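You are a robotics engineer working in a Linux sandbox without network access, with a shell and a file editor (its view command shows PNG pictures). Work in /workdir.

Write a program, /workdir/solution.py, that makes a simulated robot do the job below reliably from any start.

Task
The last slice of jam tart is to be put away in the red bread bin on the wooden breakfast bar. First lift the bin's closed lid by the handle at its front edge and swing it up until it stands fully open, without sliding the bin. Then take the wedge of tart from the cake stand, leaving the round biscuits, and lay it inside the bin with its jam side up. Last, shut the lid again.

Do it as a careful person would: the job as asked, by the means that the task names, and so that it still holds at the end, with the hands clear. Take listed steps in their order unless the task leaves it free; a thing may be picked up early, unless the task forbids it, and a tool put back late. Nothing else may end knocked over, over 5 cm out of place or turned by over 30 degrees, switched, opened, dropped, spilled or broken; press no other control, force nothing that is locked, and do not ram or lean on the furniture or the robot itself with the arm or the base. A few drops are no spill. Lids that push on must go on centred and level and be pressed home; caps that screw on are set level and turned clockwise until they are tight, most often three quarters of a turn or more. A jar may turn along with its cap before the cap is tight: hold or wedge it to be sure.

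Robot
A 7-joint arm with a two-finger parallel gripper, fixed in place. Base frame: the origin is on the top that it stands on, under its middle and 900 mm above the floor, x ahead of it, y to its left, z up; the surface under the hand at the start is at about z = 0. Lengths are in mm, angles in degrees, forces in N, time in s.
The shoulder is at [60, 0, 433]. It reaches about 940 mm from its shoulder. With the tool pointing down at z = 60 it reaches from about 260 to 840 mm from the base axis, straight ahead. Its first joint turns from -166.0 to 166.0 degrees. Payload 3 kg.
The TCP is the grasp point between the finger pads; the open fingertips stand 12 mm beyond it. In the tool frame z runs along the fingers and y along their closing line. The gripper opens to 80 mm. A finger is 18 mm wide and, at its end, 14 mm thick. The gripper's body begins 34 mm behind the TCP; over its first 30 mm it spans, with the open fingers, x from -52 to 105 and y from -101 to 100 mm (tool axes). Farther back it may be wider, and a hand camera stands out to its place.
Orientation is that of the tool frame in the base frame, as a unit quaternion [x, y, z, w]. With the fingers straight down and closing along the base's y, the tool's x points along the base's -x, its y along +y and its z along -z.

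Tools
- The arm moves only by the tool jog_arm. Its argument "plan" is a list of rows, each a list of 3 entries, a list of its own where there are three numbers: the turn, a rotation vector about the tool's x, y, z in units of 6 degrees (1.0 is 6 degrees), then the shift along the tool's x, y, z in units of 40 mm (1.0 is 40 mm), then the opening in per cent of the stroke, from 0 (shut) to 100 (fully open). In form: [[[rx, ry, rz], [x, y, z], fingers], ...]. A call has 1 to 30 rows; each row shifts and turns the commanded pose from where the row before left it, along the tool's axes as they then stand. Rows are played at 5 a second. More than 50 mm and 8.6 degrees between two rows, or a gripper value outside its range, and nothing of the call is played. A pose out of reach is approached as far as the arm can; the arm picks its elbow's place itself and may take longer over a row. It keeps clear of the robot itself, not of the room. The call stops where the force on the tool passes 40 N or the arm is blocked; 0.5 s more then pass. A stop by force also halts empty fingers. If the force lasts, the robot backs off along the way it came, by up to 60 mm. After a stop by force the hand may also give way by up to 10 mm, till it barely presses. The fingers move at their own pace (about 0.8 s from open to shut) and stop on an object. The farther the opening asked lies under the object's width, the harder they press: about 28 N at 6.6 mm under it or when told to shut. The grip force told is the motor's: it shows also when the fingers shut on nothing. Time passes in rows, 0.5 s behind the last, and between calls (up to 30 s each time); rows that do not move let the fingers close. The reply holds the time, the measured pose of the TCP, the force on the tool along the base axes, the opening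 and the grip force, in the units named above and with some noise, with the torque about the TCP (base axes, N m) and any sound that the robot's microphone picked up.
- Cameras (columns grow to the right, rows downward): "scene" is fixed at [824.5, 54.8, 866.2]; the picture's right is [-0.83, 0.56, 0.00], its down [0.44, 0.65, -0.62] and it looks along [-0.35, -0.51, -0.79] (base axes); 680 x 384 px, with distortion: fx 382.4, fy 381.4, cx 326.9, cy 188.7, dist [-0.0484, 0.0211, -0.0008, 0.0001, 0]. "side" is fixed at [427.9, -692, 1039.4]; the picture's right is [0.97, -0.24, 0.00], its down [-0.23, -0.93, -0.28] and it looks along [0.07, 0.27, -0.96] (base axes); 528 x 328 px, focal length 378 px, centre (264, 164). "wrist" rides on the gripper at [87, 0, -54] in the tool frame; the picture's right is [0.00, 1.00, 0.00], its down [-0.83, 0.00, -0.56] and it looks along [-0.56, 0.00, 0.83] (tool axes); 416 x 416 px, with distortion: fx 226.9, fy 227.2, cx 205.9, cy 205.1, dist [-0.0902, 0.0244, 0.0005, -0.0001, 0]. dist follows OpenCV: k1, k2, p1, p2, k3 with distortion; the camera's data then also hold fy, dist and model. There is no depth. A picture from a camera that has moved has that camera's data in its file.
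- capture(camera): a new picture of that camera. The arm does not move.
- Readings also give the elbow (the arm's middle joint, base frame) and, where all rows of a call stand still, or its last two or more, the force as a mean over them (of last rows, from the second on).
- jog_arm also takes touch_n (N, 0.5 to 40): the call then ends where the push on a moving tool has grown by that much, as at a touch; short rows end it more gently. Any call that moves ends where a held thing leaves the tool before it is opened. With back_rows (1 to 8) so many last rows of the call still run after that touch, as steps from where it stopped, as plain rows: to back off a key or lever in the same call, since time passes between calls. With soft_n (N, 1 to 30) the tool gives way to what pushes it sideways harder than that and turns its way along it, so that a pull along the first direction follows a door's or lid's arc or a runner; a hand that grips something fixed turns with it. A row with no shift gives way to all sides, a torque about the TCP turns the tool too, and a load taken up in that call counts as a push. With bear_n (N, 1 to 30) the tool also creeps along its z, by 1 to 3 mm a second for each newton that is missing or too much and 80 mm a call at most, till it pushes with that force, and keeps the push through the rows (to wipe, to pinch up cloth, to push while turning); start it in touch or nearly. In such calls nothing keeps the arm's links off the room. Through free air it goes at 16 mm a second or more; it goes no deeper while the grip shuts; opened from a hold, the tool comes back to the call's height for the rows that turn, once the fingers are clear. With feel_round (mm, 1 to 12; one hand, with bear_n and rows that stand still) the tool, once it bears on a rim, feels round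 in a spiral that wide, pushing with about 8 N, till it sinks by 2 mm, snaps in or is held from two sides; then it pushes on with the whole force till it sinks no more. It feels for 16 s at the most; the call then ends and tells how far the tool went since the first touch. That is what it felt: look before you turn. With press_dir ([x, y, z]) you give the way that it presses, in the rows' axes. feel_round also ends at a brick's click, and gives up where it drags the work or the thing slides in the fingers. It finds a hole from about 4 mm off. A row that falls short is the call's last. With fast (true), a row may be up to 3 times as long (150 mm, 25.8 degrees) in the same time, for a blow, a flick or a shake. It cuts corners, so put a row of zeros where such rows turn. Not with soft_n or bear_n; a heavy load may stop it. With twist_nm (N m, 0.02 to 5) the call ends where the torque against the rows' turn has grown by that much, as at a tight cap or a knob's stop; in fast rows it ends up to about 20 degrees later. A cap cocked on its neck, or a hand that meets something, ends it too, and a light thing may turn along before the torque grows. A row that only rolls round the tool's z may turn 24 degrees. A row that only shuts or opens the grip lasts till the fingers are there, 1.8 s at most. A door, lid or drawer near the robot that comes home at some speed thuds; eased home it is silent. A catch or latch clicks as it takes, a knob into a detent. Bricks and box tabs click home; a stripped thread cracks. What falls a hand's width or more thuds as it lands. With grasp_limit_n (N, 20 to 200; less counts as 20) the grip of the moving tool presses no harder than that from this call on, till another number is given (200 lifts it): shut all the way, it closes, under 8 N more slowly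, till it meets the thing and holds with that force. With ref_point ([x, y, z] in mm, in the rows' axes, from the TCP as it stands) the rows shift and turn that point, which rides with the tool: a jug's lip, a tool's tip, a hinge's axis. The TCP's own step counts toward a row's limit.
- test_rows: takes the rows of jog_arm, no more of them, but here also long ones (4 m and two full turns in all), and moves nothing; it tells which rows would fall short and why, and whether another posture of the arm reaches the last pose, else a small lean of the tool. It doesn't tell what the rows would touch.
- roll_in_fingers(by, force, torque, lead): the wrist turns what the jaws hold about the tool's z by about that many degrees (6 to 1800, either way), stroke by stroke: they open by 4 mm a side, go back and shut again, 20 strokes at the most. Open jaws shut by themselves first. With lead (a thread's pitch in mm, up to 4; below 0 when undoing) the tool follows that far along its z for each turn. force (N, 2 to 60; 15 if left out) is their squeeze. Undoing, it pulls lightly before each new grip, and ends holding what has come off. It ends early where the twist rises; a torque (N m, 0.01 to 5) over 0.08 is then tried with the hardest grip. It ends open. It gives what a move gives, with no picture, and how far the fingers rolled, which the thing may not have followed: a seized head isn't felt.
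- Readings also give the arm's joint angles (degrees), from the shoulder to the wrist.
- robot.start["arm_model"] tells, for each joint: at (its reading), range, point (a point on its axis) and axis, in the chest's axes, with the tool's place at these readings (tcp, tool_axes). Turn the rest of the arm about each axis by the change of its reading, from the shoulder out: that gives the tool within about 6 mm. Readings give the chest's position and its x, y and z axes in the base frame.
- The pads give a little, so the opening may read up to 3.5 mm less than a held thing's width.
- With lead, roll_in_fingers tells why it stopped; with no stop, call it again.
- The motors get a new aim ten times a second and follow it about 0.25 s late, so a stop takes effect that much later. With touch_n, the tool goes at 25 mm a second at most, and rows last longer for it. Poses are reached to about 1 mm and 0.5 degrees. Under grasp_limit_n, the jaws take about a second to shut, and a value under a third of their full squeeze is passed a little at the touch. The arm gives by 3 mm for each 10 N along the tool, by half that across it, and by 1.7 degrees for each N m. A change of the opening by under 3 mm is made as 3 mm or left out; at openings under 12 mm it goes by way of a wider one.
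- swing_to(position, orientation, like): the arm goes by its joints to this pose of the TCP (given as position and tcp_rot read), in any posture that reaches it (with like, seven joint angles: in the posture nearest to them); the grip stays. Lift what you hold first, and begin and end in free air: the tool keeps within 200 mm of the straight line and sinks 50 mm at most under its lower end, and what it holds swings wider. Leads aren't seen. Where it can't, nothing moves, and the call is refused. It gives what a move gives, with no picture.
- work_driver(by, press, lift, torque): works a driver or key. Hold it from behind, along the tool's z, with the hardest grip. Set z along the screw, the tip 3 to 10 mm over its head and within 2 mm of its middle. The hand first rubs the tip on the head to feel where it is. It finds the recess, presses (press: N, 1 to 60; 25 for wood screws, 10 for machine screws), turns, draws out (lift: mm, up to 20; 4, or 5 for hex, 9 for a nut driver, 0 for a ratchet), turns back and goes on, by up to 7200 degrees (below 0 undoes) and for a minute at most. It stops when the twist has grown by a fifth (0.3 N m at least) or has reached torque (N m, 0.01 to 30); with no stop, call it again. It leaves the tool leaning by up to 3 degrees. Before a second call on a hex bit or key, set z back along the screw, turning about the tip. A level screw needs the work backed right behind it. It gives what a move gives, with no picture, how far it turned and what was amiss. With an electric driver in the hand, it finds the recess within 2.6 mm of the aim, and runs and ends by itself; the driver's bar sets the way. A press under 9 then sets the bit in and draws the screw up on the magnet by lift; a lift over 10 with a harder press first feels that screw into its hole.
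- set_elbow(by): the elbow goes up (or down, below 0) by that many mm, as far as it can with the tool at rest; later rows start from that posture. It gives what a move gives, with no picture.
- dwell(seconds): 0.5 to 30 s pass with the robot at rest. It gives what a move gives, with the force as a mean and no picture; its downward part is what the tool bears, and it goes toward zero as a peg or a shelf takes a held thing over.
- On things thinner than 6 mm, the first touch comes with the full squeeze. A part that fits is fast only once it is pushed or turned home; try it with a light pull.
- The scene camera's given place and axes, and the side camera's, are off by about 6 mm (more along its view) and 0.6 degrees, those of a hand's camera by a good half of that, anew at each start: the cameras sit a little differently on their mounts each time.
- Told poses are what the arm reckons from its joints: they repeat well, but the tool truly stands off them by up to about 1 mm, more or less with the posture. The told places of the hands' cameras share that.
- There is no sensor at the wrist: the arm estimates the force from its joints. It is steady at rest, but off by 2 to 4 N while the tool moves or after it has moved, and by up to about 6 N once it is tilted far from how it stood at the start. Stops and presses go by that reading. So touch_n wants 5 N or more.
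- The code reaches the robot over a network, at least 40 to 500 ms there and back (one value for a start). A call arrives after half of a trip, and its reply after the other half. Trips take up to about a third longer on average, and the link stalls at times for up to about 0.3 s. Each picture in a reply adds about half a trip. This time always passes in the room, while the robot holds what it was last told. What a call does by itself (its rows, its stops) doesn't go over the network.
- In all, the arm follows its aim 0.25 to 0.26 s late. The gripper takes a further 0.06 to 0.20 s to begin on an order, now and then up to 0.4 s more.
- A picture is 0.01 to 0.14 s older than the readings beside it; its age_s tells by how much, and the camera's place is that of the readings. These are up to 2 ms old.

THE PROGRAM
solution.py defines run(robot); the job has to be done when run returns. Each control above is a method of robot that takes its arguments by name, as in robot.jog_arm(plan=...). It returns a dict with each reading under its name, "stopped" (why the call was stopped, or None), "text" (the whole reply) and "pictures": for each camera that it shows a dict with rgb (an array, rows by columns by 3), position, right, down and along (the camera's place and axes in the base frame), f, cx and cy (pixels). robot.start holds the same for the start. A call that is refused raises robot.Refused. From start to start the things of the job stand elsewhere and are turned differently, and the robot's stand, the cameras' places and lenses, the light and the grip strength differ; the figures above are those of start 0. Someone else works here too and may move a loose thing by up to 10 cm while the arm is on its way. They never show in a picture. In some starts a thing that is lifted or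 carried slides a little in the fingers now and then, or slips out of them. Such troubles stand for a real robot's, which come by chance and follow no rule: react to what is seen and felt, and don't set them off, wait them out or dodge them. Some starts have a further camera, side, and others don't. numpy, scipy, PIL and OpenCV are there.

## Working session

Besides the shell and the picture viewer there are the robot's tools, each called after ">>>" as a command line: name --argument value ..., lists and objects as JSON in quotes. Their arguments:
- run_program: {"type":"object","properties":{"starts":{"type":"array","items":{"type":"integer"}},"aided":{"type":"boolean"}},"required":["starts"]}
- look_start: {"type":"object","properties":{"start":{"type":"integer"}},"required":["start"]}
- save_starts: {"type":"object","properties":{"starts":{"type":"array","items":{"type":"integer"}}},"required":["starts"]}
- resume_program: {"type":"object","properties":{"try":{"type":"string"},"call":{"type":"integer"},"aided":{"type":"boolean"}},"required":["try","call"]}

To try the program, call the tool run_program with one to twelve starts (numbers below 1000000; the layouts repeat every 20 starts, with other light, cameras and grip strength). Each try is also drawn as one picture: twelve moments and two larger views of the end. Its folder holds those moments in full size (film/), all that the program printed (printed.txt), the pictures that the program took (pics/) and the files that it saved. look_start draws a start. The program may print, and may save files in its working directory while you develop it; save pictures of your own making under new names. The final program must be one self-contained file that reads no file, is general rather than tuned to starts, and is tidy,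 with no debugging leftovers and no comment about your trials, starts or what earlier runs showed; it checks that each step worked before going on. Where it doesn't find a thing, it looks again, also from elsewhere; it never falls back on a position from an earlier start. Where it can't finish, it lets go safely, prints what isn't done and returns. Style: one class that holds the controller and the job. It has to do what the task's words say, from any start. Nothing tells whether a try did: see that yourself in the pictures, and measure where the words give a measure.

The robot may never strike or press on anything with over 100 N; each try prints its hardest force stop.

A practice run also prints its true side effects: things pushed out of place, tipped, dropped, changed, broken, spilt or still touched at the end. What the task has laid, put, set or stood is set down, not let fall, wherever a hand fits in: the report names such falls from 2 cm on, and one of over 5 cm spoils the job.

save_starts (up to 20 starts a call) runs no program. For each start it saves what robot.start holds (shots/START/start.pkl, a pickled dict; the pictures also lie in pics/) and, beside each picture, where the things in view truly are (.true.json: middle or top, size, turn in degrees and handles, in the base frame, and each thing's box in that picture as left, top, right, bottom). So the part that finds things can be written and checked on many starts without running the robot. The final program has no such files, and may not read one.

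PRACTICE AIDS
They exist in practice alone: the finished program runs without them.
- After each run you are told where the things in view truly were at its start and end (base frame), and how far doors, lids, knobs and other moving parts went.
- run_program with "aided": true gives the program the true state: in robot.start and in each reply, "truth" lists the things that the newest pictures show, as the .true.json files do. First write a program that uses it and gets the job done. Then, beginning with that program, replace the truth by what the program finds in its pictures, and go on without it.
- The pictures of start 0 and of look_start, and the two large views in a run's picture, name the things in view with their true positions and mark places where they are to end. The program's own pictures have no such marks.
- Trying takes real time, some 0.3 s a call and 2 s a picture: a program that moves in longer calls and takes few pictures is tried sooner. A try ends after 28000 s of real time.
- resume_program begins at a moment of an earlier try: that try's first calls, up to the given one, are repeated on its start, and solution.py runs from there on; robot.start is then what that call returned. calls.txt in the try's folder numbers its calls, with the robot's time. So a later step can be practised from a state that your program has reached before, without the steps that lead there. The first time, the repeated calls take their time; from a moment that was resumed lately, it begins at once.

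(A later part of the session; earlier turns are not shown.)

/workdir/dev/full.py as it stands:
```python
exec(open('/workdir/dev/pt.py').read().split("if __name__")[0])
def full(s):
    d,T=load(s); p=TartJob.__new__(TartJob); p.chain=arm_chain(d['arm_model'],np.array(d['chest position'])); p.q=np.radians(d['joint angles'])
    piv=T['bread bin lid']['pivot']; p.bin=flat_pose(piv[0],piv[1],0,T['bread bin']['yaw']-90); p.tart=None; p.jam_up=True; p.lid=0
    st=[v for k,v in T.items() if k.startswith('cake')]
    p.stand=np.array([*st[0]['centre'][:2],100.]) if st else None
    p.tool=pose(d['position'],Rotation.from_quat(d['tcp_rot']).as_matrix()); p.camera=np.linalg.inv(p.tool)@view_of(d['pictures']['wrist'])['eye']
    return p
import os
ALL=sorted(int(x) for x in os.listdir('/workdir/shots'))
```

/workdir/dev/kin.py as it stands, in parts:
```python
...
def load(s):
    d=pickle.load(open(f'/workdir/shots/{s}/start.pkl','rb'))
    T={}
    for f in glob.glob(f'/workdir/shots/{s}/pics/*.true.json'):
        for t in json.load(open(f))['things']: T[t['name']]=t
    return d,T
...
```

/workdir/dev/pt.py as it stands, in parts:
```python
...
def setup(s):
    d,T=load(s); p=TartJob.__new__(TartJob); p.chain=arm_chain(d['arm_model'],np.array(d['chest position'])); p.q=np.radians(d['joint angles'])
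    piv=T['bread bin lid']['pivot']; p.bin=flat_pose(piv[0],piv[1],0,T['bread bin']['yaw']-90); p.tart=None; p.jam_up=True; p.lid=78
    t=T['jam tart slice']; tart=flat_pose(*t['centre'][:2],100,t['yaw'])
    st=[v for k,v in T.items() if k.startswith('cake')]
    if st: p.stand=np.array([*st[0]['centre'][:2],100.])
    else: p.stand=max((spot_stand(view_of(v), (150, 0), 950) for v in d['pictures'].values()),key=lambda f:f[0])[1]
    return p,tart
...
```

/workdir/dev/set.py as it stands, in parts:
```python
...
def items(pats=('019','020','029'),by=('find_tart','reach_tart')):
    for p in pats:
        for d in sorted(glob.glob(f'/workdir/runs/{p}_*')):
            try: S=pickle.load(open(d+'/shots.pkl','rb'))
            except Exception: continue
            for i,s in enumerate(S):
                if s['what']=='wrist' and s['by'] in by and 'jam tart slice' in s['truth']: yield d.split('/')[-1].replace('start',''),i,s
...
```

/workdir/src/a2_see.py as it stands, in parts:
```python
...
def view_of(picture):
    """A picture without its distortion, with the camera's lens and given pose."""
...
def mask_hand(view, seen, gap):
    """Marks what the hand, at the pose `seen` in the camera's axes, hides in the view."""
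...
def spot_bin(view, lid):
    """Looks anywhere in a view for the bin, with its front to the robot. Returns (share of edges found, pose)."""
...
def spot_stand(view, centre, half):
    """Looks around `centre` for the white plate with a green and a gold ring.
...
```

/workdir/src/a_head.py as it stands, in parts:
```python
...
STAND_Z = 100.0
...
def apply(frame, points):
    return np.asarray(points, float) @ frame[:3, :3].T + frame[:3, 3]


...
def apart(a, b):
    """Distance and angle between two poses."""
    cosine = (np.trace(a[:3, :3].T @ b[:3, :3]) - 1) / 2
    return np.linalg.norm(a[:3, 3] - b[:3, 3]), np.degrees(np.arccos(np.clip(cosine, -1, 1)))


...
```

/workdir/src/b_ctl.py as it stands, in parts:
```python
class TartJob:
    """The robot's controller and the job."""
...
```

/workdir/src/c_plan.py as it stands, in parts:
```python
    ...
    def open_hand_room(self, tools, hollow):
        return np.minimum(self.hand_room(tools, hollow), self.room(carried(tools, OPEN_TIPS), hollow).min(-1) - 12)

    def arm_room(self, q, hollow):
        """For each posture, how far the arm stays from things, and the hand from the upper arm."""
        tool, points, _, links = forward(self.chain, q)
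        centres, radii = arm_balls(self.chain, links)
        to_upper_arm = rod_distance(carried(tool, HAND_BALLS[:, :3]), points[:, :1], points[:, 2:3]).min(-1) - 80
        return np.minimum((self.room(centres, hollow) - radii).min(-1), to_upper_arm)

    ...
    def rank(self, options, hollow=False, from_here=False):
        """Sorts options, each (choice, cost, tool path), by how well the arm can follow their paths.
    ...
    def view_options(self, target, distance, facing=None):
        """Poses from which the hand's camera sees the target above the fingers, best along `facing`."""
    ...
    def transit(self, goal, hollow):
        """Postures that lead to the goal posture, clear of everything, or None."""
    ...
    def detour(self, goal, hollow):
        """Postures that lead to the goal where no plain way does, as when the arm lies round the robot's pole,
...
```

>>> run_program --starts '[242,1042,1122,1162,1022,1082]' --aided true

```text
start 242: the program ran to its end; ended at 27 s after 17 calls; force stops 0; side effects: none; picture: runs/067_start242/film.png
truly, at the start (base frame, mm): bread bin lid middle [88.0, 744.0, 136.0], turned to -0.0 degrees (shut 0.0, open 78.0); jam tart slice middle [512.0, 713.0, 109.0], turned 5.0 degrees; bread bin middle [85.0, 810.0, 113.0], turned 3.0 degrees; nutcracker lever middle [-287.0, 239.0, 180.0], turned to 0.1 degrees (shut 0.0, open 55.0)
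truly, at the end (base frame, mm): bread bin lid middle [88.0, 744.0, 136.0], turned to -0.0 degrees (shut 0.0, open 78.0); jam tart slice middle [512.0, 713.0, 109.0], turned 5.0 degrees; bread bin middle [85.0, 810.0, 113.0], turned 3.0 degrees
truly, parts that move: bread bin lid turns from 0 (shut) to 78 (open) degrees: -0 at the start, -0 to -0 on the way, -0 at the end; nutcracker lever turns from 0 (shut) to 55 (open) degrees: 0.1 at the start, 0.1 to 0.1 on the way, 0.1 at the end; grater presser turns from 0 (shut) to 120 (open) degrees: -0 at the start, -0 to -0 on the way, -0 at the end; grater crank turns from 0 (shut) to 360 (open) degrees: -0 at the start, -0 to -0 on the way, -0 at the end; calculator key 7 slides from 0 (shut) to 3 (open) mm: -0 at the start, -0 to -0 on the way, -0 at the end; calculator key 8 slides from 0 (shut) to 3 (open) mm: -0 at the start, -0 to -0 on the way, -0 at the end; calculator key 4 slides from 0 (shut) to 3 (open) mm: -0 at the start, -0 to -0 on the way, -0 at the end; calculator key 5 slides from 0 (shut) to 3 (open) mm: -0 at the start, -0 to -0 on the way, -0 at the end
[ 78.9 636.6 445.6] [ 56.    8.8  33.6 111.4  -6.1  46.4   2.4]

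start 1042: the program ran to its end; ended at 21 s after 14 calls; force stops 0; side effects: none; picture: runs/067_start1042/film.png
truly, at the start (base frame, mm): bread bin lid middle [88.0, 744.0, 136.0], turned to -0.0 degrees (shut 0.0, open 78.0); jam tart slice middle [512.0, 713.0, 109.0], turned 5.0 degrees; bread bin middle [85.0, 810.0, 113.0], turned 3.0 degrees; nutcracker lever middle [-287.0, 239.0, 180.0], turned to 0.1 degrees (shut 0.0, open 55.0)
truly, at the end (base frame, mm): bread bin lid middle [88.0, 744.0, 136.0], turned to -0.0 degrees (shut 0.0, open 78.0); jam tart slice middle [512.0, 713.0, 109.0], turned 5.0 degrees; bread bin middle [85.0, 810.0, 113.0], turned 3.0 degrees
truly, parts that move: bread bin lid turns from 0 (shut) to 78 (open) degrees: -0 at the start, -0 to -0 on the way, -0 at the end; nutcracker lever turns from 0 (shut) to 55 (open) degrees: 0.1 at the start, 0.1 to 0.1 on the way, 0.1 at the end; grater presser turns from 0 (shut) to 120 (open) degrees: -0 at the start, -0 to -0 on the way, -0 at the end; grater crank turns from 0 (shut) to 360 (open) degrees: -0 at the start, -0 to -0 on the way, -0 at the end; calculator key 7 slides from 0 (shut) to 3 (open) mm: -0 at the start, -0 to -0 on the way, -0 at the end; calculator key 8 slides from 0 (shut) to 3 (open) mm: -0 at the start, -0 to -0 on the way, -0 at the end; calculator key 4 slides from 0 (shut) to 3 (open) mm: -0 at the start, -0 to -0 on the way, -0 at the end; calculator key 5 slides from 0 (shut) to 3 (open) mm: -0 at the start, -0 to -0 on the way, -0 at the end
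[ 75.7 639.5 445.3] [ 56.3   9.3  33.7 110.9  -6.7  46.4   2.8]

start 1122: the program ran to its end; ended at 30 s after 16 calls; force stops 0; side effects: none; picture: runs/067_start1122/film.png
truly, at the start (base frame, mm): bread bin lid middle [88.0, 744.0, 136.0], turned to -0.0 degrees (shut 0.0, open 78.0); jam tart slice middle [512.0, 713.0, 109.0], turned 5.0 degrees; bread bin middle [85.0, 810.0, 113.0], turned 3.0 degrees; nutcracker lever middle [-287.0, 239.0, 180.0], turned to 0.1 degrees (shut 0.0, open 55.0)
truly, at the end (base frame, mm): bread bin lid middle [88.0, 744.0, 136.0], turned to -0.0 degrees (shut 0.0, open 78.0); jam tart slice middle [512.0, 713.0, 109.0], turned 5.0 degrees; bread bin middle [85.0, 810.0, 113.0], turned 3.0 degrees
truly, parts that move: bread bin lid turns from 0 (shut) to 78 (open) degrees: -0 at the start, -0 to -0 on the way, -0 at the end; nutcracker lever turns from 0 (shut) to 55 (open) degrees: 0.1 at the start, 0.1 to 0.1 on the way, 0.1 at the end; grater presser turns from 0 (shut) to 120 (open) degrees: -0 at the start, -0 to -0 on the way, -0 at the end; calculator key 7 slides from 0 (shut) to 3 (open) mm: -0 at the start, -0 to -0 on the way, -0 at the end; calculator key 8 slides from 0 (shut) to 3 (open) mm: -0 at the start, -0 to -0 on the way, -0 at the end; calculator key 4 slides from 0 (shut) to 3 (open) mm: -0 at the start, -0 to -0 on the way, -0 at the end; calculator key 5 slides from 0 (shut) to 3 (open) mm: -0 at the start, -0 to -0 on the way, -0 at the end; calculator key 9 slides from 0 (shut) to 3 (open) mm: -0 at the start, -0 to -0 on the way, -0 at the end
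[ 80.3 635.2 445.9] [ 56.3   8.4  33.1 111.8  -5.9  46.3   1.9]

start 1162: the program ran to its end; ended at 10 s after 8 calls; force stops 0; side effects: none; picture: runs/067_start1162/film.png
truly, at the start (base frame, mm): bread bin lid middle [88.0, 744.0, 136.0], turned to -0.0 degrees (shut 0.0, open 78.0); jam tart slice middle [512.0, 713.0, 109.0], turned 5.0 degrees; bread bin middle [85.0, 810.0, 113.0], turned 3.0 degrees; nutcracker lever middle [-287.0, 239.0, 180.0], turned to 0.1 degrees (shut 0.0, open 55.0); lever nutcracker middle [-251.0, 228.0, 39.0], turned 73.0 degrees; walnut middle [-20.0, 236.0, 21.0], turned -147.0 degrees; walnut middle [8.0, 271.0, 21.0], turned 88.0 degrees; walnut middle [9.0, 232.0, 21.0], turned -4.0 degrees; nut dish middle [1.0, 232.0, 14.0], turned -7.0 degrees
truly, at the end (base frame, mm): bread bin lid middle [88.0, 744.0, 136.0], turned to -0.0 degrees (shut 0.0, open 78.0); jam tart slice middle [512.0, 713.0, 109.0], turned 5.0 degrees; bread bin middle [85.0, 810.0, 113.0], turned 3.0 degrees
truly, parts that move: bread bin lid turns from 0 (shut) to 78 (open) degrees: -0 at the start, -0 to -0 on the way, -0 at the end; nutcracker lever turns from 0 (shut) to 55 (open) degrees: 0.1 at the start, 0.1 to 0.1 on the way, 0.1 at the end
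[ 86.7 636.1 446.4] [ 29.1  14.9  62.2 110.9 -17.   48.2   8.5]

start 1022: the program ran to its end; ended at 7 s after 7 calls; force stops 0; side effects: none; picture: runs/067_start1022/film.png
truly, at the start (base frame, mm): bread bin lid middle [88.0, 744.0, 136.0], turned to -0.0 degrees (shut 0.0, open 78.0); jam tart slice middle [512.0, 713.0, 109.0], turned 5.0 degrees; bread bin middle [85.0, 810.0, 113.0], turned 3.0 degrees; nutcracker lever middle [-287.0, 239.0, 180.0], turned to 0.1 degrees (shut 0.0, open 55.0)
truly, at the end (base frame, mm): bread bin lid middle [88.0, 744.0, 136.0], turned to -0.0 degrees (shut 0.0, open 78.0); jam tart slice middle [512.0, 713.0, 109.0], turned 5.0 degrees; bread bin middle [85.0, 810.0, 113.0], turned 3.0 degrees
truly, parts that move: bread bin lid turns from 0 (shut) to 78 (open) degrees: -0 at the start, -0 to -0 on the way, -0 at the end; nutcracker lever turns from 0 (shut) to 55 (open) degrees: 0.1 at the start, 0.1 to 0.1 on the way, 0.1 at the end
[ 86.7 640.2 446.2] [ 66.1   8.6  22.3 110.6  -3.6  46.5  -0.1]

start 1082: the program ran to its end; ended at 9 s after 6 calls; force stops 0; side effects: none; picture: runs/067_start1082/film.png
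truly, at the start (base frame, mm): bread bin lid middle [88.0, 744.0, 136.0], turned to -0.0 degrees (shut 0.0, open 78.0); jam tart slice middle [512.0, 713.0, 109.0], turned 5.0 degrees; bread bin middle [85.0, 810.0, 113.0], turned 3.0 degrees; nutcracker lever middle [-287.0, 239.0, 180.0], turned to 0.1 degrees (shut 0.0, open 55.0); walnut middle [8.0, 271.0, 21.0], turned 88.0 degrees; walnut middle [-20.0, 236.0, 21.0], turned -147.0 degrees; walnut middle [9.0, 232.0, 21.0], turned -4.0 degrees; nut dish middle [1.0, 232.0, 14.0], turned -7.0 degrees; walnut middle [40.0, 221.0, 20.0], turned -7.0 degrees; walnut middle [6.0, 198.0, 19.0], turned -112.0 degrees
truly, at the end (base frame, mm): bread bin lid middle [88.0, 744.0, 136.0], turned to -0.0 degrees (shut 0.0, open 78.0); jam tart slice middle [512.0, 713.0, 109.0], turned 5.0 degrees; bread bin middle [85.0, 810.0, 113.0], turned 3.0 degrees
truly, parts that move: bread bin lid turns from 0 (shut) to 78 (open) degrees: -0 at the start, -0 to -0 on the way, -0 at the end; nutcracker lever turns from 0 (shut) to 55 (open) degrees: 0.1 at the start, 0.1 to 0.1 on the way, 0.1 at the end
[ 84.  635.9 445.8] [ 71.2   7.6  17.2 111.5  -2.4  46.3  -0.8]
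```

```bash
cd /workdir; for s in 242 1042 1122 1162 1022 1082; do echo == $s; cut -c1-420 runs/067_start$s/log.txt; done
```

```text
== 242
0 swing False [ 10.3 -49.   13.8  24.8  36.2  28.8  95.3] None
0 swing False [ 35.8 -55.2 -14.1  25.3  47.6  27.3  87.9] None
0 swing False [-22.5 -47.5  48.   24.8  29.2  29.1  99.9] None
0 swing False [-55.3 -49.   82.2  24.9  22.2  28.8 104.4] None
0 swing False [-80.8 -55.  110.1  25.3  11.   27.1 111.7] None
0 swing False [ 16.  -34.1   8.4  -4.6  14.4  61.  111.4] None
0 NO OPTION look_from_above
0 detour [[66.0, -40.0, 48.0, 136.0, 30.0, 75.0, 98.0], [66.0, -37.0, 50.0, 136.0, 29.0, 71.0, 88.0], [67.0, -37.0, 62.0, 135.0, 25.0, 73.0, 91.0], [91.0, -44.0, 57.0, 122.0, 7.0, 66.0, 1.0], [129.0, -72.0, 49.0, 145.0, 4.0, 125.0, 76.0], [138.0, -84.0, 20.0, 159.0, -16.0, 116.0, 25.0], [115.0, -80.0, 1.0, 160.0, -44.0, 117.0, 38.0], [81.0, -54.0, 10.0, 164.0, -31.0, 102.0, 9.0], [60.0, -5.0, 22.0, 150.0, -59.0, 53.0
0  off [-0.3 -0.3  0.2  0.1  0.3  0.1 -0.2] [0.1, -0.3, 0.2]
5  off [ 0.1 -0.3  0.1  0.2  0.2 -0.1 -0.1] [-0.5, 1.6, -0.4]
7  off [ 0.2 -0.1 -0.1  0.2  0.1 -0.1 -0.2] [0.9, 0.8, -0.9]
9  off [ 0.2  0.1 -0.1  0.1 -0.  -0.1  0. ] [-1.5, 0.8, -0.9]
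11  off [-0.4 -0.7  0.3  0.   0.3 -0.1 -0.5] [-1.2, 0.6, 1.1]
13  off [-1.4 -1.6  0.6 -0.1  0.4  0.2 -1.9] [-1.5, 1.0, 0.2]
14  off [-1.  -0.4  0.2 -0.   0.3 -0.  -0.6] [-1.5, -0.3, -0.3]
16  off [ 2.9  1.1 -1.2 -0.2 -0.6  0.9  2.6] [-2.0, -0.7, 1.0]
17  off [ 0.4  0.1 -0.4 -0.1 -0.1  0.4  0.1] [-1.7, 0.3, 0.3]
19  off [-0.7 -0.1  0.5  0.1  0.2 -0.4 -0.7] [-1.1, 0.5, 1.1]
21  off [ 2.2  0.2 -2.2 -0.1 -0.2  0.2  0.3] [-1.0, -0.2, 1.6]
24  off [ 6.3  0.1 -6.2 -0.2  0.3  0.2 -0.1] [0.9, -0.1, -0.2]
25  off [ 0.8 -0.  -0.8  0.   0.3 -0.1 -0. ] [-0.5, 1.0, -1.5]
27 #3 bin True lid 0.0 d [-1.2  3.9  1.4] err [ 3.2 -0.6  0.   0.6] -0.0
== 1042
0 swing False [  5.5 -44.9  21.7  24.6  37.8  22.9  96.5] None
0 swing False [ 30.3 -51.   -5.6  25.1  49.2  21.3  89.1] None
0 swing False [-27.  -43.3  55.7  24.5  30.4  23.2 101.3] None
0 swing False [-59.6 -44.8  89.8  24.6  23.1  22.8 106.1] None
0 swing False [ 11.5 -30.1  16.1  -4.9  17.2  55.3 111.5] None
0 swing False [-84.4 -50.8 117.1  25.1  11.8  21.1 113.4] None
0 NO OPTION look_from_above
0 detour [[61.0, -36.0, 56.0, 136.0, 31.0, 69.0, 100.0], [111.0, -20.0, 67.0, 129.0, -5.0, 30.0, 2.0], [140.0, -74.0, 35.0, 155.0, 20.0, 82.0, 22.0], [139.0, -84.0, 21.0, 159.0, -15.0, 115.0, 25.0], [114.0, -80.0, 3.0, 160.0, -43.0, 116.0, 39.0], [80.0, -53.0, 11.0, 164.0, -31.0, 101.0, 9.0], [60.0, -5.0, 21.0, 149.0, -59.0, 53.0, 28.0], [56.0, 9.0, 34.0, 111.0, -7.0, 47.0, 3.0]]
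0  off [-0.3 -0.6  0.3  0.1  0.5 -0.1 -0.6] [-1.0, 0.4, 0.4]
6  off [-0.4 -0.5  0.5  0.   0.8  0.1 -0.8] [-0.6, 0.8, 0.3]
8  off [ 0.2 -0.  -0.3  0.2 -0.  -0.2  0.1] [-1.6, 0.8, -0.6]
9  off [ 0.1 -0.4 -0.1  0.1  0.1 -0.1  0. ] [-2.2, 0.5, 1.2]
11  off [ 6.9  2.6 -3.  -0.5 -1.8  2.   6.2] [-1.2, -0.8, -1.2]
12  off [ 4.5  0.2 -1.6 -0.5 -0.9  2.9  2.8] [0.4, 0.0, -1.2]
14  off [ 0.   0.1  0.1 -0.   0.   0.1 -0.2] [-1.3, 0.2, 1.3]
16  off [ 1.   0.3 -0.8 -0.2 -0.   0.6  0.1] [-1.5, -0.9, -0.9]
18  off [ 4.9  0.1 -4.9 -0.1  0.3  0.  -0.3] [-0.4, -0.3, -1.1]
20  off [ 0.5 -0.1 -0.5  0.   0.2 -0.1 -0.2] [-1.0, -0.7, -1.4]
21 #3 bin True lid 0.0 d [4.2 7.  0.8] err [ 5.7 -1.4  0.   0.7] -0.0
== 1122
0 swing False [ -8.1 -54.6  22.7  20.   44.3  33.9  84. ] None
0 swing False [ 17.8 -60.7  -5.6  20.4  55.6  32.4  76.6] None
0 swing False [-41.1 -53.1  57.1  19.9  37.5  34.1  88.5] None
0 swing False [-74.1 -54.5  91.4  20.   30.8  33.8  92.9] None
0 swing False [  5.5 -38.9   8.9  -9.   18.1  65.5 103.4] None
0 swing False [ -2.9 -64.7   5.3  28.6  67.3  23.9  32.9] None
0 NO OPTION look_from_above
0 detour [[47.0, -46.0, 57.0, 132.0, 38.0, 80.0, 86.0], [110.0, -20.0, 67.0, 129.0, -4.0, 30.0, 2.0], [135.0, -78.0, 36.0, 154.0, 22.0, 86.0, 17.0], [132.0, -82.0, -13.0, 160.0, 26.0, 117.0, -23.0], [71.0, -70.0, -21.0, 153.0, 16.0, 103.0, -10.0], [79.0, -49.0, 21.0, 156.0, -54.0, 86.0, 62.0], [60.0, -6.0, 22.0, 150.0, -58.0, 53.0, 27.0], [55.0, 8.0, 35.0, 112.0, -6.0, 46.0, 2.0]]
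0  off [-0.   0.   0.   0.1  0.2 -0.1 -0.3] [0.5, -0.1, 1.0]
7  off [-0.  -0.1  0.1 -0.1  0.3  0.1 -0.6] [1.1, 0.3, -0.1]
9  off [-0.3 -0.3  0.2 -0.   0.4  0.1 -0.3] [0.0, -0.4, 0.9]
11  off [-0.1 -0.2  0.   0.1  0.2 -0.1 -0.1] [-0.2, -0.3, 0.8]
13  off [-3.   0.7  1.4 -0.3  0.5  1.3 -2.5] [-1.5, -0.5, 0.9]
15  off [-2.6  0.9  1.2 -0.2  0.8  1.1 -2.1] [0.1, -1.1, -0.4]
17  off [-2.4  0.9  1.1 -0.2  0.9  0.7 -1.9] [-1.1, 0.1, 0.2]
19  off [-2.9 -0.   2.   0.2  1.2 -0.7 -2. ] [-1.6, -1.9, -0.2]
21  off [-1.3 -0.3  1.   0.2  0.3 -0.7 -0.4] [-2.2, -2.4, 0.6]
23  off [ 2.5  0.1 -2.5  0.  -0.3  0.2  0.3] [-1.7, -1.3, 1.4]
26  off [ 6.7 -0.1 -6.7  0.   0.5 -0.1 -0.4] [-0.9, -0.5, 0.6]
28  off [ 1.5 -0.1 -1.5 -0.   0.2  0.  -0.2] [0.1, -1.0, -0.1]
29 #3 bin True lid 0.0 d [-0.4  2.9  1. ] err [ 5.5 -0.5  0.   0.4] -0.0
== 1162
10 #3 bin True lid 0.0 d [-6.4 -1.5 -0.7] err [-1.  -0.9  0.  -0. ] -0.0
== 1022
7 #3 bin True lid 0.0 d [ 1.  -0.3 -0.4] err [2.7 0.3 0.  0.2] -0.0
== 1082
8 #3 bin True lid 0.0 d [-3.2  1.1  1. ] err [2.3 1.1 0.  0.6] -0.0
```

View /workdir/runs/067_start242/film.png

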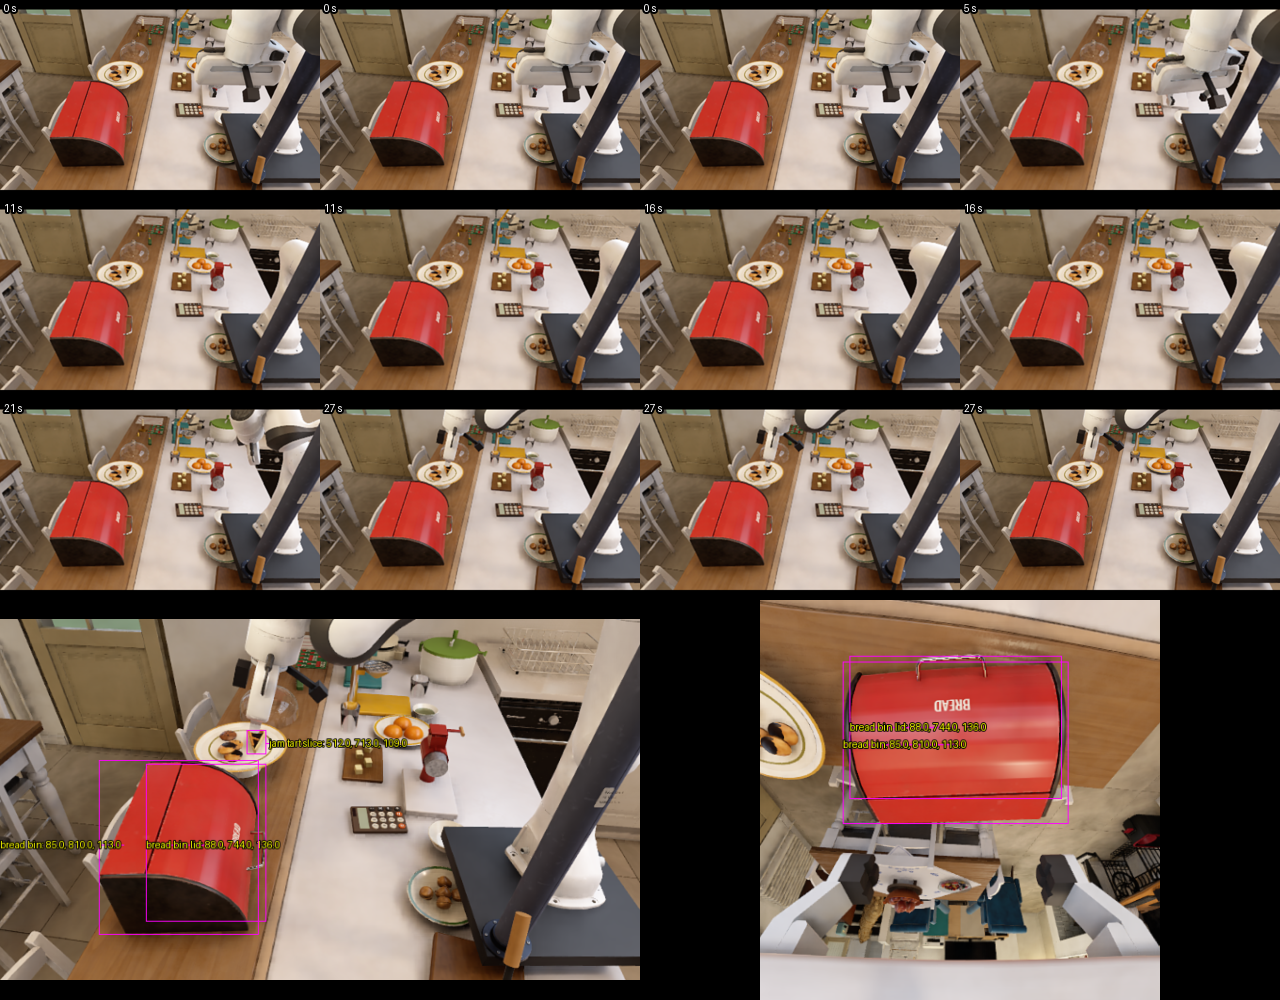

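>>> save_starts --starts '[2000,2001,2002,2003,2004,2005,2006,2007,2008,2009,2010,2011,2012,2013,2014,2015,2016,2017,2018,2019]'

```text
shots/2000: start.pkl, pics/000_scene.true.json, pics/000_wrist.true.json, pics/000_side.true.json
shots/2001: start.pkl, pics/000_scene.true.json, pics/000_wrist.true.json, pics/000_side.true.json
shots/2002: start.pkl, pics/000_scene.true.json, pics/000_wrist.true.json, pics/000_side.true.json
shots/2003: start.pkl, pics/000_scene.true.json, pics/000_wrist.true.json, pics/000_side.true.json
shots/2004: start.pkl, pics/000_scene.true.json, pics/000_wrist.true.json, pics/000_side.true.json
shots/2005: start.pkl, pics/000_scene.true.json, pics/000_wrist.true.json, pics/000_side.true.json
shots/2006: start.pkl, pics/000_scene.true.json, pics/000_wrist.true.json, pics/000_side.true.json
shots/2007: start.pkl, pics/000_scene.true.json, pics/000_wrist.true.json, pics/000_side.true.json
shots/2008: start.pkl, pics/000_scene.true.json, pics/000_wrist.true.json, pics/000_side.true.json
shots/2009: start.pkl, pics/000_scene.true.json, pics/000_wrist.true.json, pics/000_side.true.json
shots/2010: start.pkl, pics/000_scene.true.json, pics/000_wrist.true.json, pics/000_side.true.json
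shots/2011: start.pkl, pics/000_scene.true.json, pics/000_wrist.true.json, pics/000_side.true.json
shots/2012: start.pkl, pics/000_scene.true.json, pics/000_wrist.true.json, pics/000_side.true.json
shots/2013: start.pkl, pics/000_scene.true.json, pics/000_wrist.true.json, pics/000_side.true.json
shots/2014: start.pkl, pics/000_scene.true.json, pics/000_wrist.true.json, pics/000_side.true.json
shots/2015: start.pkl, pics/000_scene.true.json, pics/000_wrist.true.json, pics/000_side.true.json
shots/2016: start.pkl, pics/000_scene.true.json, pics/000_wrist.true.json, pics/000_side.true.json
shots/2017: start.pkl, pics/000_scene.true.json, pics/000_wrist.true.json, pics/000_side.true.json
shots/2018: start.pkl, pics/000_scene.true.json, pics/000_wrist.true.json, pics/000_side.true.json
shots/2019: start.pkl, pics/000_scene.true.json, pics/000_wrist.true.json, pics/000_side.true.json
```

>>> save_starts --starts '[2020,2021,2022,2023,2024,2025,2026,2027,2028,2029,2030,2031,2032,2033,2034,2035,2036,2037,2038,2039]'

```text
shots/2020: start.pkl, pics/000_scene.true.json, pics/000_wrist.true.json, pics/000_side.true.json
shots/2021: start.pkl, pics/000_scene.true.json, pics/000_wrist.true.json, pics/000_side.true.json
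shots/2022: start.pkl, pics/000_scene.true.json, pics/000_wrist.true.json, pics/000_side.true.json
shots/2023: start.pkl, pics/000_scene.true.json, pics/000_wrist.true.json, pics/000_side.true.json
shots/2024: start.pkl, pics/000_scene.true.json, pics/000_wrist.true.json, pics/000_side.true.json
shots/2025: start.pkl, pics/000_scene.true.json, pics/000_wrist.true.json, pics/000_side.true.json
shots/2026: start.pkl, pics/000_scene.true.json, pics/000_wrist.true.json, pics/000_side.true.json
shots/2027: start.pkl, pics/000_scene.true.json, pics/000_wrist.true.json, pics/000_side.true.json
shots/2028: start.pkl, pics/000_scene.true.json, pics/000_wrist.true.json, pics/000_side.true.json
shots/2029: start.pkl, pics/000_scene.true.json, pics/000_wrist.true.json, pics/000_side.true.json
shots/2030: start.pkl, pics/000_scene.true.json, pics/000_wrist.true.json, pics/000_side.true.json
shots/2031: start.pkl, pics/000_scene.true.json, pics/000_wrist.true.json, pics/000_side.true.json
shots/2032: start.pkl, pics/000_scene.true.json, pics/000_wrist.true.json, pics/000_side.true.json
shots/2033: start.pkl, pics/000_scene.true.json, pics/000_wrist.true.json, pics/000_side.true.json
shots/2034: start.pkl, pics/000_scene.true.json, pics/000_wrist.true.json, pics/000_side.true.json
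shots/2035: start.pkl, pics/000_scene.true.json, pics/000_wrist.true.json, pics/000_side.true.json
shots/2036: start.pkl, pics/000_scene.true.json, pics/000_wrist.true.json, pics/000_side.true.json
shots/2037: start.pkl, pics/000_scene.true.json, pics/000_wrist.true.json, pics/000_side.true.json
shots/2038: start.pkl, pics/000_scene.true.json, pics/000_wrist.true.json, pics/000_side.true.json
shots/2039: start.pkl, pics/000_scene.true.json, pics/000_wrist.true.json, pics/000_side.true.json
```

>>> save_starts --starts '[2042,2062,2082,2102,2053,2073,2093,2056,2076,2096,2057,2077,2097,2058,2078,2098,2059,2079,2099,2041]'

```text
shots/2042: start.pkl, pics/000_scene.true.json, pics/000_wrist.true.json, pics/000_side.true.json
shots/2062: start.pkl, pics/000_scene.true.json, pics/000_wrist.true.json, pics/000_side.true.json
shots/2082: start.pkl, pics/000_scene.true.json, pics/000_wrist.true.json, pics/000_side.true.json
shots/2102: start.pkl, pics/000_scene.true.json, pics/000_wrist.true.json, pics/000_side.true.json
shots/2053: start.pkl, pics/000_scene.true.json, pics/000_wrist.true.json, pics/000_side.true.json
shots/2073: start.pkl, pics/000_scene.true.json, pics/000_wrist.true.json, pics/000_side.true.json
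shots/2093: start.pkl, pics/000_scene.true.json, pics/000_wrist.true.json, pics/000_side.true.json
shots/2056: start.pkl, pics/000_scene.true.json, pics/000_wrist.true.json, pics/000_side.true.json
shots/2076: start.pkl, pics/000_scene.true.json, pics/000_wrist.true.json, pics/000_side.true.json
shots/2096: start.pkl, pics/000_scene.true.json, pics/000_wrist.true.json, pics/000_side.true.json
shots/2057: start.pkl, pics/000_scene.true.json, pics/000_wrist.true.json, pics/000_side.true.json
shots/2077: start.pkl, pics/000_scene.true.json, pics/000_wrist.true.json, pics/000_side.true.json
shots/2097: start.pkl, pics/000_scene.true.json, pics/000_wrist.true.json, pics/000_side.true.json
shots/2058: start.pkl, pics/000_scene.true.json, pics/000_wrist.true.json, pics/000_side.true.json
shots/2078: start.pkl, pics/000_scene.true.json, pics/000_wrist.true.json, pics/000_side.true.json
shots/2098: start.pkl, pics/000_scene.true.json, pics/000_wrist.true.json, pics/000_side.true.json
shots/2059: start.pkl, pics/000_scene.true.json, pics/000_wrist.true.json, pics/000_side.true.json
shots/2079: start.pkl, pics/000_scene.true.json, pics/000_wrist.true.json
shots/2099: start.pkl, pics/000_scene.true.json, pics/000_wrist.true.json, pics/000_side.true.json
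shots/2041: start.pkl, pics/000_scene.true.json, pics/000_wrist.true.json, pics/000_side.true.json
```

```bash
cd /workdir/dev; nproc; cat > pt16.py <<'E'
exec(open('/workdir/dev/full.py').read())
from multiprocessing import Pool
def one(s):
    d,T=load(s); ref,_=setup(s%20)
    class R: start=d
    p=TartJob(R); views=[]
    for c,pic in d['pictures'].items():
        v=view_of(pic)
        if c=='wrist': mask_hand(v,np.linalg.inv(p.camera),p.gap)
        views.append(v)
    sb,B=max((spot_bin(v,0.) for v in views),key=lambda f:f[0]); ss,S=max((spot_stand(v,(150,0),950) for v in views),key=lambda f:f[0])
    p.bin=B if sb>0.6 else None; p.stand=S if ss>0.25 else None
    o=f'{s:5d} bin {sb:.2f} {np.array(apart(B,ref.bin)) if B is not None else None} stand {ss:.2f} {np.linalg.norm(S-ref.stand) if S is not None else -1:.0f} q {np.degrees(p.q)} room {p.arm_room(p.q[None],False)} {p.open_hand_room(p.tool[None],False)}'
    opts=p.view_options(apply(p.bin,(70,0,130)),420,-p.bin[:3,:3]@(0.55,0,0.83)) if p.bin is not None and p.stand is not None else p.view_options(np.array((600,0,STAND_Z)),520)
    r=p.rank(opts); m=p.transit(r[0][1][0],False)
    if m is None: m=p.detour(r[0][1][0],False); o+=' DETOUR'
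    return o+f' way {m and len(m)}'
if __name__=='__main__':
    with Pool(4) as P:
        for o in P.imap(one,sorted([s for s in ALL if s>=2000],key=lambda s:(s%20,s))): print(o)
E
OMP_NUM_THREADS=1 python3 pt16.py
```

```text
2
 2000 bin 1.00 [4. 1.] stand 0.79 11 q [  0. -27.   0. 152.   0.  55.   0.] room [30.] [104.] way 2
 2020 bin 1.00 [3. 1.] stand 0.77 12 q [ -2. -10.  -0. 132.  -0.  58.  -2.] room [19.] [237.] way 2
 2001 bin 0.96 [7. 0.] stand 0.71 11 q [ 62. -35.   1. 146.   1.  69.  62.] room [20.] [175.] DETOUR way 4
 2021 bin 1.00 [6. 0.] stand 0.78 18 q [ 22.  -3.   2. 132.   0.  50.  23.] room [38.] [254.] way 2
 2041 bin 0.97 [3. 1.] stand 0.88 13 q [ 65. -19.   2. 136.   1.  63.  66.] room [10.] [239.] way 2
 2002 bin 0.99 [11.  0.] stand 0.83 9 q [ 34. -18.   2. 136.   1.  61.  35.] room [13.] [116.] way 2
 2022 bin 1.00 [8. 0.] stand 0.81 7 q [ 37. -21.   1. 136.   0.  65.  38.] room [8.] [137.] way 2
 2042 bin 0.99 [6. 0.] stand 0.80 9 q [ 44. -20.   3. 151.   1.  50.  45.] room [35.] [40.] way 2
 2062 bin 1.00 [9. 0.] stand 0.82 12 q [101. -16. -43. 128. -12.  64.  64.] room [15.] [178.] way 2
 2082 bin 1.00 [10.  1.] stand 0.83 11 q [ 66.  -9.  31. 121.   5.  66.  94.] room [7.] [230.] way 2
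 2102 bin 0.99 [12.  0.] stand 0.83 13 q [ 66. -13. -15. 131.  -4.  61.  53.] room [13.] [121.] way 2
 2003 bin 1.00 [7. 0.] stand 0.81 8 q [ 10. -15.   2. 145.   1.  50.  11.] room [33.] [103.] way 2
 2023 bin 0.97 [5. 0.] stand 0.81 0 q [ 26. -37.   2. 156.   1.  61.  26.] room [36.] [136.] way 2
 2004 bin 0.99 [4. 1.] stand 0.83 22 q [ 60. -29.   1. 157.   1.  52.  60.] room [39.] [136.] way 2
 2024 bin 0.98 [1. 1.] stand 0.78 19 q [ 59.  -7.   4. 127.   1.  60.  62.] room [16.] [290.] way 2
 2005 bin 0.99 [8. 0.] stand 0.72 21 q [  6. -20.   2. 142.   1.  58.   8.] room [19.] [203.] way 2
 2025 bin 1.00 [16.  1.] stand 0.74 7 q [ 19. -28.   1. 141.   1.  66.  20.] room [11.] [203.] way 2
 2006 bin 0.97 [6. 0.] stand 0.83 9 q [ 20. -14. -36. 135. -10.  57. -10.] room [24.] [194.] way 2
 2026 bin 0.94 [1. 0.] stand 0.80 3 q [-94. -21.  -1. 140.  -0.  61. -95.] room [14.] [220.] way 2
 2007 bin 0.99 [5. 0.] stand 0.93 17 q [ 50. -12.   3. 132.   1.  60.  53.] room [15.] [276.] way 2
 2027 bin 0.96 [1. 0.] stand 0.56 6 q [ 63. -12.   2. 135.   0.  57.  65.] room [21.] [257.] way 2
 2008 bin 1.00 [10.  1.] stand 0.73 18 q [ 10. -21.   2. 141.   1.  60.  11.] room [16.] [210.] way 2
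 2028 bin 0.99 [5. 0.] stand 0.85 22 q [  5. -20.   2. 141.   1.  58.   6.] room [19.] [208.] way 2
 2009 bin 0.99 [8. 1.] stand 0.78 6 q [ 81.  -1.   1. 129.   0.  52.  83.] room [39.] [266.] way 2
 2029 bin 1.00 [19.  1.] stand 0.86 7 q [ 59. -11.   2. 136.   0.  55.  61.] room [23.] [255.] way 2
 2010 bin 0.99 [13.  1.] stand 0.71 9 q [ 56. -13.  48. 127.  11.  63.  98.] room [13.] [118.] way 2
 2030 bin 0.99 [2. 0.] stand 0.84 9 q [ 29. -16.   2. 144.   1.  51.  30.] room [30.] [215.] way 2
 2011 bin 0.99 [6. 1.] stand 0.82 12 q [  2. -10. -15. 128.  -3.  62. -12.] room [13.] [221.] way 2
 2031 bin 0.99 [4. 1.] stand 0.79 24 q [-54. -34.  -1. 148.  -0.  66. -54.] room [22.] [176.] way 2
 2012 bin 0.99 [8. 0.] stand 0.79 15 q [-69. -33.  -0. 151.  -0.  62. -69.] room [27.] [105.] way 2
 2032 bin 1.00 [6. 1.] stand 0.77 4 q [  9. -21. -39. 143. -16.  55. -19.] room [35.] [139.] way 2
 2013 bin 1.00 [7. 0.] stand 0.87 13 q [-62. -10.  -0. 135.  -0.  55. -62.] room [25.] [188.] way 2
 2033 bin 0.99 [6. 1.] stand 0.75 7 q [  5. -23. -43. 144. -19.  54. -25.] room [41.] [157.] way 2
 2053 bin 0.99 [16.  1.] stand 0.85 17 q [-101.  -26.   -1.  142.   -1.   64. -102.] room [14.] [201.] way 2
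 2073 bin 0.99 [4. 0.] stand 0.80 6 q [-20. -33.  -3. 145.  -2.  68. -22.] room [17.] [183.] way 2
 2093 bin 0.98 [0. 0.] stand 0.65 4 q [-12. -23. -28. 135. -11.  66. -33.] room [12.] [243.] way 2
 2014 bin 0.99 [10.  0.] stand 0.85 11 q [ 75.  -1.   1. 123.   0.  58.  76.] room [28.] [291.] way 2
 2034 bin 1.00 [17.  0.] stand 0.79 22 q [ 29. -19.   2. 141.   1.  58.  30.] room [20.] [224.] way 2
 2015 bin 1.00 [10.  0.] stand 0.82 11 q [ 61. -27.   1. 145.   1.  63.  62.] room [18.] [194.] way 2
 2035 bin 0.99 [5. 0.] stand 0.87 7 q [ 25. -20.   2. 146.   1.  53.  27.] room [28.] [198.] way 2
 2016 bin 1.00 [10.  0.] stand 0.81 19 q [ -2. -20. -34. 130. -12.  67. -30.] room [9.] [248.] way 2
 2036 bin 1.00 [1. 0.] stand 0.84 12 q [-11. -18.  -0. 144.  -0.  54. -12.] room [26.] [176.] way 2
 2056 bin 0.96 [10.  0.] stand 0.62 4 q [-91. -14.  -1. 131.  -0.  63. -92.] room [9.] [266.] way 2
 2076 bin 0.99 [8. 0.] stand 0.72 12 q [-69. -10.  -0. 131.  -0.  58. -69.] room [18.] [237.] way 2
 2096 bin 0.99 [6. 1.] stand 0.85 7 q [  6. -46. -27. 153. -20.  71.  -7.] room [54.] [136.] way 2
 2017 bin 0.99 [7. 1.] stand 0.80 6 q [ 74. -10.   3. 137.   0.  53.  77.] room [28.] [195.] way 2
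 2037 bin 1.00 [6. 1.] stand 0.79 9 q [ 42. -16.   2. 132.   1.  64.  44.] room [8.] [265.] way 2
 2057 bin 0.99 [9. 1.] stand 0.80 4 q [ 48. -15.  50. 137.  14.  53.  89.] room [35.] [53.] way 2
 2077 bin 0.95 [10.  1.] stand 0.34 0 q [ 61. -27.   1. 145.   1.  62.  62.] room [19.] [192.] way 2
 2097 bin 0.92 [5. 2.] stand 0.79 4 q [ 63. -14.   2. 138.   1.  56.  65.] room [22.] [242.] way 2
 2018 bin 0.98 [8. 0.] stand 0.86 3 q [-18. -32.  -1. 144.  -1.  68. -19.] room [16.] [184.] way 2
 2038 bin 0.98 [17.  0.] stand 0.78 9 q [ 18. -16. -36. 141. -12.  53. -10.] room [33.] [171.] way 2
 2058 bin 0.93 [7. 1.] stand 0.60 8 q [-51. -36.  -1. 152.  -0.  64. -51.] room [30.] [159.] way 2
 2078 bin 1.00 [3. 0.] stand 0.76 9 q [-55.  -4.  -1. 131.  -0.  54. -56.] room [31.] [166.] way 2
 2098 bin 1.00 [6. 0.] stand 0.80 9 q [-82.  -8.  -0. 124.   0.  64. -82.] room [10.] [269.] DETOUR way 3
 2019 bin 0.98 [7. 0.] stand 0.89 17 q [-24. -34.  -7. 148.  -4.  66. -29.] room [23.] [178.] way 2
 2039 bin 1.00 [4. 1.] stand 0.78 22 q [-26. -24.  -1. 139.  -0.  65. -26.] room [10.] [220.] way 2
 2059 bin 0.99 [13.  1.] stand 0.80 15 q [-54. -31.  -1. 153.  -1.  58. -54.] room [32.] [160.] way 2
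 2079 bin 0.99 [2. 1.] stand 0.52 13 q [-18. -24. -10. 147.  -5.  56. -24.] room [26.] [183.] way 2
 2099 bin 1.00 [5. 1.] stand 0.85 13 q [-27. -29.  -3. 141.  -2.  68. -29.] room [11.] [208.] way 2
```

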